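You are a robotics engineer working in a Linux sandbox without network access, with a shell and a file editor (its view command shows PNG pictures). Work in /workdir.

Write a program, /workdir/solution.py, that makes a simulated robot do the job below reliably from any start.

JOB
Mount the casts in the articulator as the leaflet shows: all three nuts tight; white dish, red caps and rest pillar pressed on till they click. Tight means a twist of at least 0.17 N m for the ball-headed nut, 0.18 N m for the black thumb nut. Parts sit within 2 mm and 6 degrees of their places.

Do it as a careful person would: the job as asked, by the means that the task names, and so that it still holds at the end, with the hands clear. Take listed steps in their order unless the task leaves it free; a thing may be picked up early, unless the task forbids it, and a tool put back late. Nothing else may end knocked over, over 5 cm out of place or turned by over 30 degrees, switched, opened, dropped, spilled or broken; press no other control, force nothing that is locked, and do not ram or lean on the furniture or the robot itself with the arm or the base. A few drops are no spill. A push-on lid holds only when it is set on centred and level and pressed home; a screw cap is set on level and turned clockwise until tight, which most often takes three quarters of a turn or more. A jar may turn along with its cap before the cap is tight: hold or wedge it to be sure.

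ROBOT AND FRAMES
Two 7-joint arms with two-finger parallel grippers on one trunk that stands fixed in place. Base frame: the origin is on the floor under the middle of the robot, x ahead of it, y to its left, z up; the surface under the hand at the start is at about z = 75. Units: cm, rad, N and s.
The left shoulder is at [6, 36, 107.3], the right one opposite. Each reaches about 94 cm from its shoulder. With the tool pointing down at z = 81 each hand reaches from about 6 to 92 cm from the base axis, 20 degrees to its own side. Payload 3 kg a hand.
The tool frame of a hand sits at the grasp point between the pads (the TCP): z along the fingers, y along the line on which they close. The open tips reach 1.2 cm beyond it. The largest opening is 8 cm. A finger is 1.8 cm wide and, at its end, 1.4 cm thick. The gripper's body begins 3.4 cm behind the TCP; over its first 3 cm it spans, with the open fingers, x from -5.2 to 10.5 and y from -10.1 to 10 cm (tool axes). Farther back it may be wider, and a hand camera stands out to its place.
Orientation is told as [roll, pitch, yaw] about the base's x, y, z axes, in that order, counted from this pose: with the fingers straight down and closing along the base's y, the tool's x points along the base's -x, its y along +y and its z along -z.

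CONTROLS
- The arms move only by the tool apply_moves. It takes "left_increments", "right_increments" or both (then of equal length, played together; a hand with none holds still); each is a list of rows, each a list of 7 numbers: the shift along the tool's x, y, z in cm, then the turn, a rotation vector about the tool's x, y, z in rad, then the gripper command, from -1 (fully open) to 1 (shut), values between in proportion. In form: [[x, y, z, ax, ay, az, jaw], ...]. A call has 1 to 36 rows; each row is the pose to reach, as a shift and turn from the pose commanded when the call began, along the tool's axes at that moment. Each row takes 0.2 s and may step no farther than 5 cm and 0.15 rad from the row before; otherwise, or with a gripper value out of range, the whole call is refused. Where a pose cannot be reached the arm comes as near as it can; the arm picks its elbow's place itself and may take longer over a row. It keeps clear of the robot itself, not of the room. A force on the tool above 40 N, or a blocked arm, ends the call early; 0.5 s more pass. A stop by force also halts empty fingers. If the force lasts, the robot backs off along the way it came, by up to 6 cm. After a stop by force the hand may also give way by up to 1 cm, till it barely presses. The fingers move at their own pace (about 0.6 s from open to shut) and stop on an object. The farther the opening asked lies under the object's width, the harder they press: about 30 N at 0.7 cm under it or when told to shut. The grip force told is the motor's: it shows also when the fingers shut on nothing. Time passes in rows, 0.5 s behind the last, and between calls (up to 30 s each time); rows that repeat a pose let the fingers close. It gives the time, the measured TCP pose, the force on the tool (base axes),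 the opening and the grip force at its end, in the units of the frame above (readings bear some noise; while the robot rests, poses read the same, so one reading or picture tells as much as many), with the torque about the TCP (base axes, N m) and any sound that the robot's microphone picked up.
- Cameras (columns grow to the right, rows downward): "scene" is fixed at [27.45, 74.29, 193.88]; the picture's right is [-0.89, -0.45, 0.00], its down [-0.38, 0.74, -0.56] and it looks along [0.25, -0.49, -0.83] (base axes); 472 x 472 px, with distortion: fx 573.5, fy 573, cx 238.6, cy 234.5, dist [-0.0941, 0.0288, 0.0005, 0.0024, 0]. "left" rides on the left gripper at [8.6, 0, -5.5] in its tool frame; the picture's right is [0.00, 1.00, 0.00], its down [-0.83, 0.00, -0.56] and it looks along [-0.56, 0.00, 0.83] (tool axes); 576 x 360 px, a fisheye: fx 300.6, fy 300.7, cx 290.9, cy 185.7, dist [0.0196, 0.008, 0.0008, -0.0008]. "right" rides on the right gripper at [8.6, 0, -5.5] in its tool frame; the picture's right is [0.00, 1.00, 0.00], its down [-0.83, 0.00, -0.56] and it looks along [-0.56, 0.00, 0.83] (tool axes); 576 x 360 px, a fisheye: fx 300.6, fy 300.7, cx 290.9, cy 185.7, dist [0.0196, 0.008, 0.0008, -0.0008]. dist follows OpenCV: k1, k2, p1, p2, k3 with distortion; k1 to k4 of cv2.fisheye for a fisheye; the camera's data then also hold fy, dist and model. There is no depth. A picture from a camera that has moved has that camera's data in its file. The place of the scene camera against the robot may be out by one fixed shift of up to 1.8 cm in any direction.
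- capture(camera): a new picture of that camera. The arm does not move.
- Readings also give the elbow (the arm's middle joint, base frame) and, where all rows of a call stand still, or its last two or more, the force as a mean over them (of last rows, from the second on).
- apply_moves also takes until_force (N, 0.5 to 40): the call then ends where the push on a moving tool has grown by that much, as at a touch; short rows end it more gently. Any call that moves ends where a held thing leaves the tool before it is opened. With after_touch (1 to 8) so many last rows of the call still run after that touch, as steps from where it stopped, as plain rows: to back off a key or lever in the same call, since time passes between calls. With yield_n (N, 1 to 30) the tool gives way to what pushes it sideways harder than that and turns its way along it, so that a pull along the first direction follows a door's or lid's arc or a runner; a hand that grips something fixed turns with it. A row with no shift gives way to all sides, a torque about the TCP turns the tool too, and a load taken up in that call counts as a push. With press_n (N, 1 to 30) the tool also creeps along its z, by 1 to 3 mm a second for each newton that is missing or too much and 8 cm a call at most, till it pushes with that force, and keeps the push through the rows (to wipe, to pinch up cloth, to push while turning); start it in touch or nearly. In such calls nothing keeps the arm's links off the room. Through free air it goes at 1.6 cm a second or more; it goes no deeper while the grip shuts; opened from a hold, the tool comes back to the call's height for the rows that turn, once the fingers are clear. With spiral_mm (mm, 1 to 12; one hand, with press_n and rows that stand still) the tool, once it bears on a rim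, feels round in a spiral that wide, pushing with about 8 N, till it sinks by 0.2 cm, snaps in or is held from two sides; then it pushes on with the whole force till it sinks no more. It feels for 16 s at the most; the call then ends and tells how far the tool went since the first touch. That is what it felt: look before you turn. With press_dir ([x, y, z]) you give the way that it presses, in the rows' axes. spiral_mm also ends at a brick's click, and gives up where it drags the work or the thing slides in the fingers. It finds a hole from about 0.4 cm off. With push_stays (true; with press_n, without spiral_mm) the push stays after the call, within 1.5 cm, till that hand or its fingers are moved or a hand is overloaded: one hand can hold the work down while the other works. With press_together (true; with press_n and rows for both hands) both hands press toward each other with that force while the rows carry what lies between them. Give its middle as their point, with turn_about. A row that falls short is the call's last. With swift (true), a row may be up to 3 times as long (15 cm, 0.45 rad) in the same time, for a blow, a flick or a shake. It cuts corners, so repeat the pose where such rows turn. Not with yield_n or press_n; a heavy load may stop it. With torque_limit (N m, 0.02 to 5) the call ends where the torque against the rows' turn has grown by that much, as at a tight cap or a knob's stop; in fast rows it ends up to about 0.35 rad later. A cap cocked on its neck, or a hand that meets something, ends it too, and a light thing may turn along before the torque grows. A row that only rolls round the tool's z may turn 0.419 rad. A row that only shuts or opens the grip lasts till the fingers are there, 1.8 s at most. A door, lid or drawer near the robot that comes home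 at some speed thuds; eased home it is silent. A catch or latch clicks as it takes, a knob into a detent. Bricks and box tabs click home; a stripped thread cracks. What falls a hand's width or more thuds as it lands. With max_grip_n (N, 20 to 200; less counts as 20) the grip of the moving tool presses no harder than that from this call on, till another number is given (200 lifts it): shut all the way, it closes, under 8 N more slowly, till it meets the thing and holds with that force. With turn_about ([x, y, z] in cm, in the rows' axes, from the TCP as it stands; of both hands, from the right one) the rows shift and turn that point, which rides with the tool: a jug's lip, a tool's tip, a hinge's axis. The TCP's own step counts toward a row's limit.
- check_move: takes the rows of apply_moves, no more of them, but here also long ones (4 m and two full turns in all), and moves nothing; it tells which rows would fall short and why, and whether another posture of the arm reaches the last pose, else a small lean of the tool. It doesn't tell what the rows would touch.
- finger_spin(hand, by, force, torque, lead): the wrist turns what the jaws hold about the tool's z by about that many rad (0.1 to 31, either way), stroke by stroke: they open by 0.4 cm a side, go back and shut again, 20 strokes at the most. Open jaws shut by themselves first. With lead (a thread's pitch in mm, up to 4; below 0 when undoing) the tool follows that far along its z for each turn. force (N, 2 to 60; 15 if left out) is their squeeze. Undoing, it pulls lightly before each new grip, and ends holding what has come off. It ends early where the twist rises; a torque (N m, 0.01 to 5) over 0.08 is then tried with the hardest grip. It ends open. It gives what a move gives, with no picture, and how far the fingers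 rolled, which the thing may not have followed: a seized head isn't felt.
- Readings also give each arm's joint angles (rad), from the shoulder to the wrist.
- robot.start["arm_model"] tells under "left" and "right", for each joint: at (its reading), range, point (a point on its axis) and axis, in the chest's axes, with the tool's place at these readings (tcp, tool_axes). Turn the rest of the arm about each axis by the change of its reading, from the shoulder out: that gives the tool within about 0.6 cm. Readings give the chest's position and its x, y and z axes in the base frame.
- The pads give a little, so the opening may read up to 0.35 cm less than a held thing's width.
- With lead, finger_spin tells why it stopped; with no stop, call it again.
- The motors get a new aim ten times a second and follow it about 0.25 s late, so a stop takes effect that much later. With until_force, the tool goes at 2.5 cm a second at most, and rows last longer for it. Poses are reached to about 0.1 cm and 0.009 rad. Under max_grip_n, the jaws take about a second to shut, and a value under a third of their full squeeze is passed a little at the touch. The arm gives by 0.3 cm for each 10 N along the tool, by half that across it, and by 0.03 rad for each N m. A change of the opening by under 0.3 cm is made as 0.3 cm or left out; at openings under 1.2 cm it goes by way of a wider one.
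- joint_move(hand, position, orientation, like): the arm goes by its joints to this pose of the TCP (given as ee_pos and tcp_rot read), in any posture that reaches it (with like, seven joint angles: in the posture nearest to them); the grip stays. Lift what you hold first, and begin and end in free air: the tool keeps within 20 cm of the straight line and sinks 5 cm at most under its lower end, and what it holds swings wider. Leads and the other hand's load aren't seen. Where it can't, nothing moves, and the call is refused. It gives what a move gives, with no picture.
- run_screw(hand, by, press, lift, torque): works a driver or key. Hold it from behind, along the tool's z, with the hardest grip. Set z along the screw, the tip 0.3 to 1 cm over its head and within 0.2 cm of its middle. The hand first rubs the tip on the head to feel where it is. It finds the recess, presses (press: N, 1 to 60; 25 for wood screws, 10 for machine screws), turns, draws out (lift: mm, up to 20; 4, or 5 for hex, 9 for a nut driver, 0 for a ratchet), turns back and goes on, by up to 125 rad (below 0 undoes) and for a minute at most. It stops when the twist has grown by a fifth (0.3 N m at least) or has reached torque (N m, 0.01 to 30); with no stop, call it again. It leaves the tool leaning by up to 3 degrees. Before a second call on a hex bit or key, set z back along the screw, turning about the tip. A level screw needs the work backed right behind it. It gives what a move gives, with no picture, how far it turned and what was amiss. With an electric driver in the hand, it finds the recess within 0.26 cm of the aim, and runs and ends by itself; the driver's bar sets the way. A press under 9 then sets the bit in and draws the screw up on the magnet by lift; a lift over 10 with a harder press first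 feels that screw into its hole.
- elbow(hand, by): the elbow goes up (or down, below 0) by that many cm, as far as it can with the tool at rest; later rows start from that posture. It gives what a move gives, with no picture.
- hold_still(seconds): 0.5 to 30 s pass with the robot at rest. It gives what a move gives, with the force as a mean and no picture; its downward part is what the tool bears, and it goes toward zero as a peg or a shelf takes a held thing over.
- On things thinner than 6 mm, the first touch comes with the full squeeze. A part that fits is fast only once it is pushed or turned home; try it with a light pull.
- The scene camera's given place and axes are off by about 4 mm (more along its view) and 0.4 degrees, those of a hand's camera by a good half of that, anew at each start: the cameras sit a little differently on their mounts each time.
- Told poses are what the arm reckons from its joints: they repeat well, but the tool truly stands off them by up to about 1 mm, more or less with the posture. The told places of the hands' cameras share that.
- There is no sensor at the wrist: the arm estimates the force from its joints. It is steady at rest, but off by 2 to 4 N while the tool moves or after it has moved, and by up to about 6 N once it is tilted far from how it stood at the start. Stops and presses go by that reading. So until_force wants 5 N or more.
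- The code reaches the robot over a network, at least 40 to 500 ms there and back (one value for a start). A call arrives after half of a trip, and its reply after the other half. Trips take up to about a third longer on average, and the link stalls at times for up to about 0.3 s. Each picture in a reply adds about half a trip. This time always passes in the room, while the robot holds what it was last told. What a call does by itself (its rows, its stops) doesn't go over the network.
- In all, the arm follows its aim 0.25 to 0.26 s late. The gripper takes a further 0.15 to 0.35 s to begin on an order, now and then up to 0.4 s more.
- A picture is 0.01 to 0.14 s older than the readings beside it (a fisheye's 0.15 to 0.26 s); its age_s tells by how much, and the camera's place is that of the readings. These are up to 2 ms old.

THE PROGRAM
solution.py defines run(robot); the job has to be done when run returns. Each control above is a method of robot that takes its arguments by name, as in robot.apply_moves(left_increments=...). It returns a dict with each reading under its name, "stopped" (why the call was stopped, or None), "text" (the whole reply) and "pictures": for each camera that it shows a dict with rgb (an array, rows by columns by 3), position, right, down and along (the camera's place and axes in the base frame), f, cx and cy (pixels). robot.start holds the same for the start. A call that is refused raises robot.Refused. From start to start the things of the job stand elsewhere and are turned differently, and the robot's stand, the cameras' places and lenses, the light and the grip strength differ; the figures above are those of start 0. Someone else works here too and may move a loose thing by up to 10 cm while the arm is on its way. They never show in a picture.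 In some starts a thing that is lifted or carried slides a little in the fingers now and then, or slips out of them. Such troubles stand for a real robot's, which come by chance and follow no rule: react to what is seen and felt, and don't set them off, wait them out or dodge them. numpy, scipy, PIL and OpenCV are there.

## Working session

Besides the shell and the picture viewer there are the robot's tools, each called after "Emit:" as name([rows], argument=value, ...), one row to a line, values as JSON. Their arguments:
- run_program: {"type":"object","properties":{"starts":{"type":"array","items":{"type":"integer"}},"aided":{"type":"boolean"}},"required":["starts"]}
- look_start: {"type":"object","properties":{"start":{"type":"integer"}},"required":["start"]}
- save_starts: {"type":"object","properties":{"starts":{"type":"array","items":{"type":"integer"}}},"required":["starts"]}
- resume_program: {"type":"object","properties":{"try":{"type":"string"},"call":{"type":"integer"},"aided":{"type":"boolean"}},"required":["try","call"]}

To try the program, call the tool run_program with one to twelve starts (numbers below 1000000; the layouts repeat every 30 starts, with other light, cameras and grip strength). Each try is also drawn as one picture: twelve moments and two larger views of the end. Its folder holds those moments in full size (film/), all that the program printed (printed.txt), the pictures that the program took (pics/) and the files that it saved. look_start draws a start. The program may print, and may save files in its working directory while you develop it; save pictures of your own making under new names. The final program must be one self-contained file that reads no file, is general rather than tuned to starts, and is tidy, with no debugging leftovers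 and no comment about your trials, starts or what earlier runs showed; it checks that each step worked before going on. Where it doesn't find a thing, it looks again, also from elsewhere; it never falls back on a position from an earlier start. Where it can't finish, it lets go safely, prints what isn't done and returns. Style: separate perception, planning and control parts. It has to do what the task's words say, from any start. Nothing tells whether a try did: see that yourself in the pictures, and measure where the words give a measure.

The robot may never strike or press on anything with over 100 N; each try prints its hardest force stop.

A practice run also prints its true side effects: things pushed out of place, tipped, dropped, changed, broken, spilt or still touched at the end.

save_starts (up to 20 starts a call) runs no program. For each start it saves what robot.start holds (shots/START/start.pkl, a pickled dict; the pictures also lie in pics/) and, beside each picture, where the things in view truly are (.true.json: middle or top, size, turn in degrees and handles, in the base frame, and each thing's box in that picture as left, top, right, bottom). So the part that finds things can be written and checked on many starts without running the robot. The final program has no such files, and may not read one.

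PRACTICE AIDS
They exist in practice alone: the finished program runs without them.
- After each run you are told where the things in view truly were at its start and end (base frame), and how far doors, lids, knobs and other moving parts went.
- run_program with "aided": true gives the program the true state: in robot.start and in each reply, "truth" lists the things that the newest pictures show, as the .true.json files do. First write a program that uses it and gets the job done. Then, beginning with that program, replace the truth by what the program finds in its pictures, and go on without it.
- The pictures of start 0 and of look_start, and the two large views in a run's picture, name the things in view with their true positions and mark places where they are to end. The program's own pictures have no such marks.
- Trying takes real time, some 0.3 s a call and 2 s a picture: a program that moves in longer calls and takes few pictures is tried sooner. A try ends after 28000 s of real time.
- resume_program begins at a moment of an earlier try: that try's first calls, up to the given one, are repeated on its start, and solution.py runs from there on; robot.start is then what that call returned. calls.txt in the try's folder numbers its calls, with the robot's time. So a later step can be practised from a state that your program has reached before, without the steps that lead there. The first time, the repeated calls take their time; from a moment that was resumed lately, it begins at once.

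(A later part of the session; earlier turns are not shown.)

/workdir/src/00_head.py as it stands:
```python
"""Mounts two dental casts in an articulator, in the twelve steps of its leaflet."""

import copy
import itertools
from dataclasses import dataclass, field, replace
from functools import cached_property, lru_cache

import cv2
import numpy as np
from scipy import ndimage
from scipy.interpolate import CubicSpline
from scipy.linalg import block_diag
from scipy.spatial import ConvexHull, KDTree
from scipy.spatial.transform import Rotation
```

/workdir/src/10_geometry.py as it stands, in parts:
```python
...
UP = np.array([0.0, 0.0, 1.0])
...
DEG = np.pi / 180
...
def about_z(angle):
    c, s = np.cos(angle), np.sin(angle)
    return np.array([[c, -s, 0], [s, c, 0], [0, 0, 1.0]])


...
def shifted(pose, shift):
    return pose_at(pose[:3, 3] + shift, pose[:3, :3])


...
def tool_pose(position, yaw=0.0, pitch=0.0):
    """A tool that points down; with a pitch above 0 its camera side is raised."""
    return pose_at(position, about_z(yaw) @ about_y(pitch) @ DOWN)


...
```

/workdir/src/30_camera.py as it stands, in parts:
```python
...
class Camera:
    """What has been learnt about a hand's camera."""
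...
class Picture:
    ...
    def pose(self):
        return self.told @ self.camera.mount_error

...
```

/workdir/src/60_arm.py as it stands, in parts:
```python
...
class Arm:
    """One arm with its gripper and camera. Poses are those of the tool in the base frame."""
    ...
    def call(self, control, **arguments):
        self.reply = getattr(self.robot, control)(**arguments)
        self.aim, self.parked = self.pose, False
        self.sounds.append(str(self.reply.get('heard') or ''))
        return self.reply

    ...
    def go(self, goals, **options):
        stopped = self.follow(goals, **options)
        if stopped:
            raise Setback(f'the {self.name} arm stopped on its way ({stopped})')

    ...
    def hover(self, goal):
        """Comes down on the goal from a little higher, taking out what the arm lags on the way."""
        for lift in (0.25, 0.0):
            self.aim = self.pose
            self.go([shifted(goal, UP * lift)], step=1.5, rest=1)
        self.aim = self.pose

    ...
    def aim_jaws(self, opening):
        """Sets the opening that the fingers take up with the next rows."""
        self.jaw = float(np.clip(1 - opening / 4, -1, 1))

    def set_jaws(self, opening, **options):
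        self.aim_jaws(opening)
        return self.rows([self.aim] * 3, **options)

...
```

```bash
cd /workdir; cat runs/015_start22/printed.txt | cut -c1-150
```

```text
start F -80.0 bp:-1 y:-2 w:-3 b:-5 o:-6 u:1/87.3 NUT:-167 m 0.29
down F -80.0 bp:-1 y:-2 w:-3 b:-5 o:-6 u:1/87.3 NUT:-167 m 0.42
shut 5.05 43.0 F -80.0 bp:-1 y:-2 w:-3 b:-5 o:-7 u:0/87.3 NUT:-168 m 0.4
 turn 3 F -80.0 bp:-1 y:-2 w:-3 b:-5 o:-6 u:1/87.3 NUT:-167 m -0.14
 turn 3 F -80.0 bp:0 y:-2 w:-3 b:-5 o:-6 u:2/87.3 NUT:-167 m -0.41
 turn 3 F -78.0 bp:-1 y:-2 w:-4 b:-5 o:-5 u:2/87.3 NUT:-166 m -0.45
open F -77.0 bp:-2 y:-3 w:-5 b:-6 o:-7 u:0/87.3 NUT:-168 m 0.31
spin 0.18 rolled 0.035 ue asked for None F -77.0 bp:-2 y:-4 w:-5 b:-7 o:-7 u:0/87.3 NUT:-170 m 0.2
spin 0.25 rolled 0.052 ue asked for None F -77.0 bp:-2 y:-4 w:-5 b:-7 o:-7 u:0/87.3 NUT:-172 m 0.22
 turn 16 F -77.0 bp:-2 y:-4 w:-5 b:-7 o:-7 u:1/87.3 NUT:-160 m 0.1
down F -77.0 bp:-2 y:-4 w:-5 b:-7 o:-7 u:0/87.3 NUT:-160 m 0.49
shut 5.08 43.4 F -77.0 bp:-2 y:-4 w:-5 b:-7 o:-7 u:0/87.3 NUT:-160 m 0.44
 turn -3 F -77.0 bp:-2 y:-4 w:-6 b:-8 o:-9 u:-2/87.3 NUT:-162 m 0.99
 turn 3 F -77.0 bp:-2 y:-4 w:-6 b:-7 o:-7 u:0/87.3 NUT:-160 m 0.26
 turn 3 F -77.0 bp:-2 y:-4 w:-5 b:-7 o:-6 u:1/87.3 NUT:-160 m -0.25
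 turn 3 F -77.0 bp:-2 y:-4 w:-5 b:-7 o:-6 u:1/87.3 NUT:-160 m -0.12
open F -77.0 bp:-2 y:-4 w:-5 b:-7 o:-7 u:0/87.3 NUT:-160 m 0.34
spin 0.1 rolled 0.035 ue asked for None F -77.0 bp:-2 y:-4 w:-5 b:-7 o:-7 u:0/87.3 NUT:-166 m 0.19
spin 0.25 rolled 0.035 ue asked for None F -77.0 bp:-2 y:-4 w:-5 b:-7 o:-7 u:0/87.3 NUT:-167 m 0.1
 turn 60 F -77.0 bp:-2 y:-4 w:-5 b:-6 o:-5 u:0/87.3 NUT:-108 m 0.18
down F -77.0 bp:-2 y:-4 w:-5 b:-6 o:-5 u:0/87.3 NUT:-108 m 0.26
shut 5.08 42.8 F -77.0 bp:-2 y:-3 w:-5 b:-6 o:-5 u:-1/87.3 NUT:-108 m 0.31
 turn 3 F -77.0 bp:-2 y:-3 w:-4 b:-6 o:-2 u:0/87.3 NUT:-105 m 0.24
 turn 3 F -77.0 bp:-1 y:-1 w:-2 b:-3 o:1 u:0/87.3 NUT:-102 m 0.26
open F -77.0 bp:-1 y:0 w:-1 b:-2 o:0 u:0/87.3 NUT:-103 m 0.18
spin 0.06 rolled 0.541 ue asked for None F -77.0 bp:-1 y:-1 w:-2 b:-3 o:-3 u:1/87.3 NUT:-143 m 0.29
spin 0.06 rolled 0.035 ue asked for None F -77.0 bp:-1 y:-1 w:-2 b:-3 o:-3 u:1/87.3 NUT:-148 m 0.27
spin 0.25 rolled 0.035 ue asked for None F -77.0 bp:-1 y:-1 w:-2 b:-3 o:-3 u:1/87.3 NUT:-164 m 0.22
```

View /workdir/view/leaf.png

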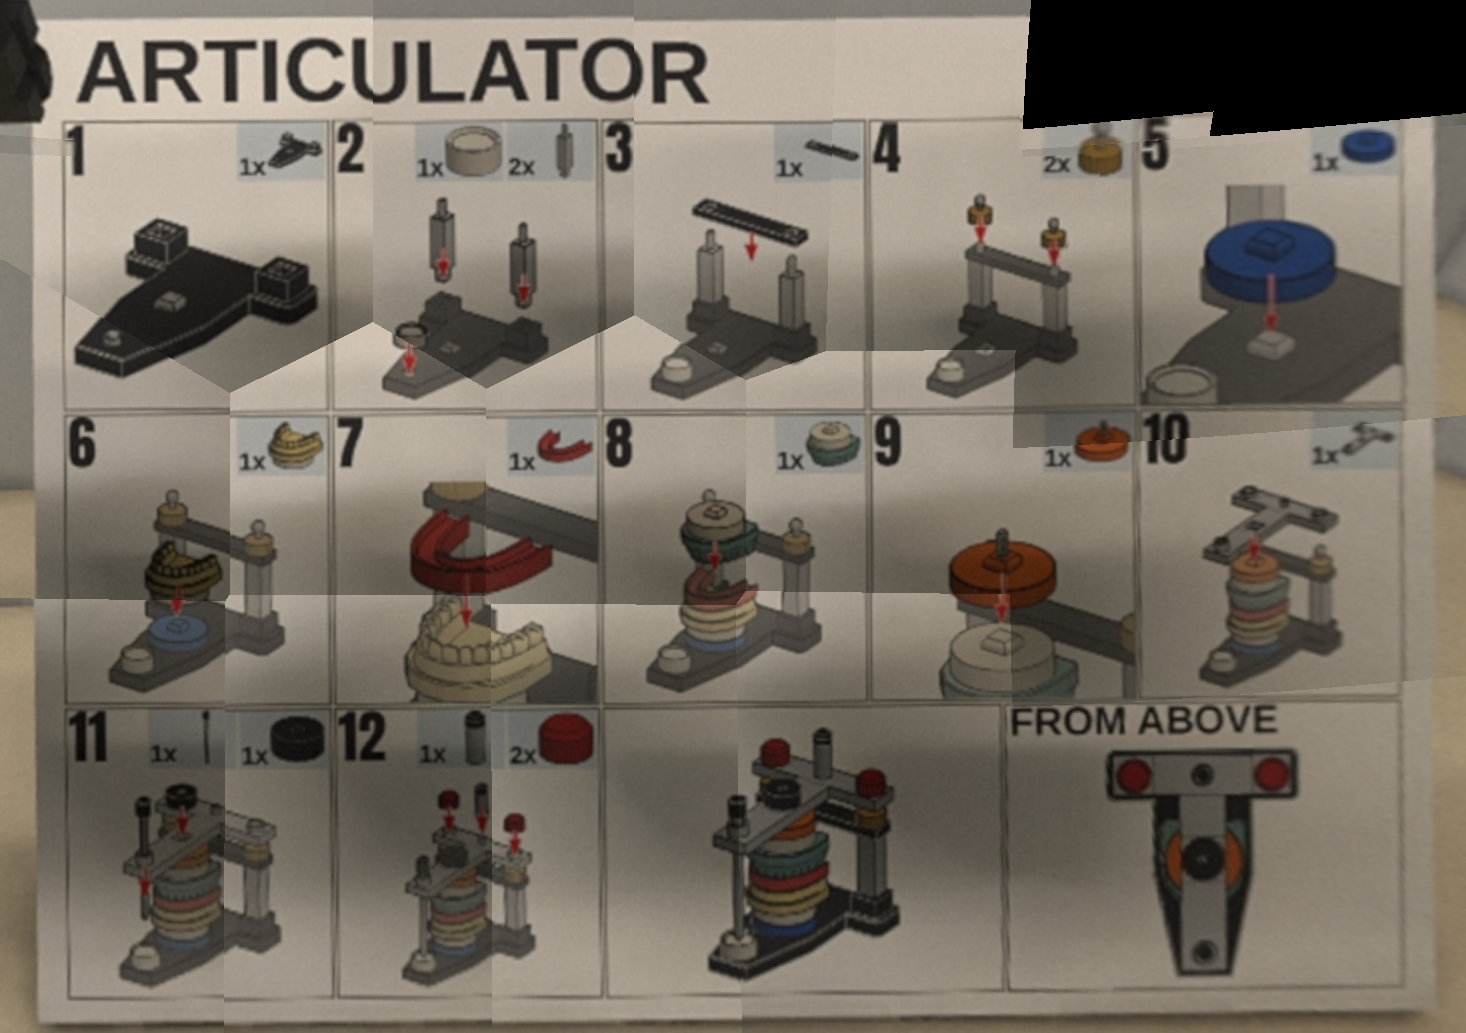

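```bash
cd /workdir; cat > dev/x_back.py <<'E'
def run(robot):
    st = robot.start
    name = min(('left', 'right'), key=lambda n: st[n + '_ee_pos'][2])
    arm = Arm.__new__(Arm); arm.robot, arm.name, arm.reply, arm.sounds, arm.camera = robot, name, st, [], Camera()
    arm.aim = arm.pose; arm.aim_jaws(arm.opening)
    robot.capture(camera=name); arm.call('hold_still', seconds=0.5)
    def get(n): return [t for t in arm.reply['truth'] if t['name'].startswith(n)][0]
    def truth(tag):
        p, u, f = get('incisal pin'), get('upper'), get('lower')
        print(tag, 'pin', p['centre'], p['tilt'], p['size'], 'upper', u['centre'], u['yaw'], 'frame', f['centre'], f['yaw'], arm.force, arm.opening)
    truth('start')
    o, u = get('orange'), get('upper'); R = about_z(u['yaw'] * DEG)
    axis = np.array([*o['centre'][:2], 75.0]) + R @ [0, -6.2, 0]; print(axis)
    def plumb(yaw, off, grip):
        at = axis + R @ [*off, 15.1]
        arm.aim_jaws(2.6); arm.go([shifted(arm.pose, UP * (at[2] + 2.5 - arm.pose[2, 3])), tool_pose(at + 2.5 * UP, yaw * DEG)], rest=1); arm.hover(tool_pose(at, yaw * DEG))
        arm.set_jaws(0.0, max_grip_n=grip); truth(f' shut {yaw} {off} {grip}'); arm.set_jaws(2.3); truth(' open')
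    plumb(100, (0, 0), 20); plumb(10, (0, 0), 20)
    plumb(100, (0.15, 0.15), 20); plumb(10, (0.15, 0.15), 20)
    plumb(100, (-0.15, -0.15), 200); plumb(10, (-0.15, -0.15), 200)
E
cat src/00_head.py src/10_geometry.py src/20_parts.py src/30_camera.py src/50_kinematics.py src/60_arm.py dev/x_back.py > solution.py; python3 -m py_compile solution.py
```

```text
(no output)
```

Emit:
resume_program(try="012_start22", call=428, aided=true)

```text
start 22: the program ran to its end; ended at 1258 s after 32 calls; force stops 0; side effects: none; picture: runs/016_start22/film.png
truly, at the start (base frame, cm): lower articulator frame middle [54.2, 3.5, 76.5], turned -93.0 degrees; square post middle [60.8, 36.6, 80.2], turned -89.0 degrees; square post middle [60.9, 30.1, 80.2], turned -89.0 degrees; cross brace middle [61.0, 22.1, 77.0], turned -89.0 degrees; blue mounting plate middle [54.5, 48.3, 75.8], turned 87.0 degrees; yellow mounted cast middle [51.2, 27.4, 77.6], turned -89.0 degrees; red wax bite middle [35.5, 33.1, 76.3], turned 171.0 degrees; blue mounted cast middle [36.5, 11.2, 77.5], turned -31.0 degrees; orange mounting plate middle [50.2, 20.0, 77.2], turned -15.0 degrees; upper articulator frame middle [45.0, -15.6, 76.8], turned 113.0 degrees; incisal pin middle [61.0, -35.4, 82.1], turned -93.0 degrees; ball-headed nut middle [31.7, -5.2, 76.4], turned 83.0 degrees; ball-headed nut middle [82.0, -27.4, 76.4], turned -128.0 degrees; black thumb nut middle [38.3, -39.7, 76.2], turned 57.0 degrees; white incisal dish middle [50.9, -45.5, 75.7], turned 177.0 degrees; red joint cap middle [65.9, -15.0, 76.5], turned -164.0 degrees
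truly, at the end (base frame, cm): lower articulator frame middle [59.3, 3.8, 76.5], turned -80.0 degrees; square post middle [65.9, 0.3, 81.0], turned 6.0 degrees; square post middle [64.3, 9.3, 81.0], turned 96.0 degrees; cross brace middle [65.0, 4.8, 84.0], turned -80.0 degrees; blue mounting plate middle [59.6, 3.8, 77.4], turned 99.0 degrees; yellow mounted cast middle [59.3, 3.7, 79.4], turned -82.0 degrees; red wax bite middle [59.1, 3.7, 81.4], turned -84.0 degrees; blue mounted cast middle [59.3, 3.8, 83.7], turned -85.0 degrees; orange mounting plate middle [59.5, 3.7, 86.7], turned 3.0 degrees; upper articulator frame middle [59.3, 3.7, 87.3], turned -80.0 degrees; incisal pin middle [53.4, 2.6, 84.1], turned -13.0 degrees; ball-headed nut middle [64.3, 9.3, 85.8], turned -169.0 degrees; ball-headed nut middle [65.9, 0.3, 85.8], turned 7.0 degrees; black thumb nut middle [59.5, 3.7, 87.9], turned 112.0 degrees; white incisal dish middle [53.4, 2.7, 77.3], turned 127.0 degrees; red joint cap middle [66.0, -14.9, 76.5], turned -165.0 degrees
start pin [53.4, 2.6, 84.1] 2 [1.4, 1.4, 12.6] upper [59.3, 3.7, 87.3] -79.0 frame [59.3, 3.8, 76.5] -80.0 [ 2.2  0.  -0.2] 4.46
[53.51391146  2.61698423 75.        ]
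 shut 100 (0, 0) 20 pin [53.4, 2.6, 84.1] 0 [1.4, 1.4, 12.6] upper [59.3, 3.7, 87.3] -79.0 frame [59.3, 3.8, 76.5] -80.0 [ 3.  -0.7  0.5] 1.32
 open pin [53.5, 2.7, 84.1] 1 [1.4, 1.4, 12.6] upper [59.3, 3.7, 87.3] -79.0 frame [59.3, 3.8, 76.5] -80.0 [ 2.9 -0.7  0.5] 2.31
 shut 10 (0, 0) 20 pin [53.5, 2.6, 84.1] 0 [1.4, 1.4, 12.6] upper [59.3, 3.7, 87.3] -79.0 frame [59.3, 3.8, 76.5] -80.0 [ 1.  -0.5 -0.5] 1.32
 open pin [53.5, 2.7, 84.1] 1 [1.4, 1.4, 12.6] upper [59.3, 3.7, 87.3] -79.0 frame [59.3, 3.8, 76.5] -80.0 [ 1.  -0.5 -0.5] 2.34
 shut 100 (0.15, 0.15) 20 pin [53.5, 2.7, 84.1] 1 [1.4, 1.4, 12.6] upper [59.4, 3.8, 87.3] -80.0 frame [59.3, 3.8, 76.5] -80.0 [ 0.  -0.6 -1. ] 1.32
 open pin [53.5, 2.7, 84.1] 1 [1.4, 1.4, 12.6] upper [59.3, 3.8, 87.3] -80.0 frame [59.3, 3.8, 76.5] -80.0 [ 0.1 -0.6 -1.1] 2.34
 shut 10 (0.15, 0.15) 20 pin [53.5, 2.5, 84.1] 1 [1.4, 1.4, 12.6] upper [59.3, 3.7, 87.3] -79.0 frame [59.3, 3.8, 76.5] -80.0 [ 2.6 -1.3  1.1] 1.32
 open pin [53.5, 2.6, 84.1] 1 [1.4, 1.4, 12.6] upper [59.3, 3.7, 87.3] -79.0 frame [59.3, 3.8, 76.5] -80.0 [ 2.6 -1.7  1. ] 2.34
 shut 100 (-0.15, -0.15) 200 pin [53.4, 2.6, 84.1] 1 [1.4, 1.4, 12.6] upper [59.3, 3.7, 87.3] -80.0 frame [59.3, 3.8, 76.5] -80.0 [ 2.6 -1.5 -0.3] 1.29
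 open pin [53.4, 2.6, 84.1] 1 [1.4, 1.4, 12.6] upper [59.3, 3.7, 87.3] -80.0 frame [59.3, 3.8, 76.5] -80.0 [ 2.  -1.7 -0.5] 2.28
 shut 10 (-0.15, -0.15) 200 pin [53.4, 2.6, 84.1] 1 [1.4, 1.4, 12.6] upper [59.3, 3.7, 87.3] -80.0 frame [59.3, 3.8, 76.5] -80.0 [ 2.  -1.6 -0.4] 1.29
 open pin [53.4, 2.6, 84.1] 1 [1.4, 1.4, 12.6] upper [59.3, 3.7, 87.3] -80.0 frame [59.3, 3.8, 76.5] -80.0 [ 2.  -1.5 -0.4] 2.28
```

```bash
cd /workdir; for r in 22 24 1 26; do awk '/==/{printf "\n%s:", $5 $6} / held /&&!/STOP|SETB/{printf " %s", $4} / frame 0/{printf " f%s", $4}' runs/012_start$r/log.txt | sed 's/0\././g' | tr '\n' ' ' | cut -c1-1500; echo; echo; done
```

```text
 f.68 f.72 f.69 f.70 whitedish: .45 f.73 .50 f.69 f.68 postt: .54 f.69 .58 f.61 f.69 postt: .55 f.63 .53 f.60 f.61 bracet: .65 f.61 .66 f.63 f.63 ball-headednut: .57 f.65 .57 f.54 f.04 f.57 .55 f.40 .56 f.41 .31 f.42 .31 f.41 f.60 ball-headednut: .61 f.65 .58 f.63 f.63 blueplate: .59 f.64 .66 f.60 f.59 yellowcast: .49 f.66 .56 f.58 f.64 waxbite: .62 f.68 .63 f.59 f.66 bluecast: .42 f.65 .45 f.60 f.68 orangeplate: .65 f.62 .63 f.66 f.70 upperframe: .61 f.63 .64 f.64 f.64 pint: .83 f.67 .80 f.68 f.70 thumbnut: .65 f.59 .65 f.58 f.58 redcap: .80 f.66 .79 f.61 f.61 redcap: .83 f.59 .77 f.59 f.65 restpillar:


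 f.68 f.74 f.54 f.72 whitedish: .51 f.75 .57 f.70 f.73 postt: .55 f.73 .56 f.71 f.73 postt: .56 f.69 .60 f.68 f.68 bracet: .68 f.68 .71 f.67 f.69 ball-headednut: .58 f.70 .57 f.67 f.66 ball-headednut: .62 f.66 .59 f.64 .62 f.27 .59 f.43 .58 f.33 .59 f.32


 f.72 f.73 f.57 f.68 whitedish: .51 f.73 .57 f.69 f.73 postt: .57 f.72 .59 f.68 f.74 postt: .53 f.69 .56 f.63 f.69 bracet: .67 f.64 .70 f.49 f.64 ball-headednut: .60 f.68 .57 f.65 f.60 ball-headednut: .58 f.62 .57 f.60 f.64 blueplate: .63 f.65 .60 f.58 f.66 yellowcast: .49 f.67 .49 f.62 f.64 waxbite: .65 f.68 .65 f.72 f.66 bluecast: .48 f.71 .49 f.66 f.69 orangeplate: .62 f.65 .63 f.65 f.66 upperframe: .66 f.61 .69 f.61 f.63 pint: .86 f.70 .83 f.70 f.73 thumbnut: .64 f.60 .64 f.60 .47 f.34 .49 f.37 .49 f.34 .49 f.35 .46 f.33 .48 f.35


 f.68 f.73 f.74 f.76 f.76 f.77 f.76 f.77 f.77 f.77 f.63 f.68 whitedish: .76 f.68 .77 f.62 f.64 postt: .48 f.71 .51 f.68 f.70 postt: .54 f.63 .50 f.63 f.63 bracet: .56 f.63 .60 f.63 f.63 ball-headednut: .58 f.66 .55 f.66 f.60 ball-headednut: .62 f.62 .60 f.60 f.67 blueplate: .63 f.63 .63 f.59 f.58 yellowcast: .56 f.65 .59 f.64 f.59 waxbite: .61 f.67 .64 f.68 f.65 bluecast: .46 f.60 .44 f.58 f.59 orangeplate: .61 f.55 .60 f.58 f.61 upperframe: .66 f.57 .70 f.58 f.61 pint: .84 f.71 .76 f.69 f.70 thumbnut: .65 f.58 .69 f.59 .55 f.35 .60 f.35 .53 f.31 .61 f.36 .57 f.32 .60 f.35 .64 f.37 .70 f.38 .65 f.38 .69 f.38 .64 f.39 .70 f.40 .62 f.38 .69 f.39 .59 f.44 .67 f.43 .60 f.44 .68 f.42 .60 f.44 .69 f.42 .61 f.46 .66 f.43 .69 f.41 .67 f.40 .68 f.36 .68 f.39 .68 f.37 .69 f.40 .67 f.36 .68 f.37
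```

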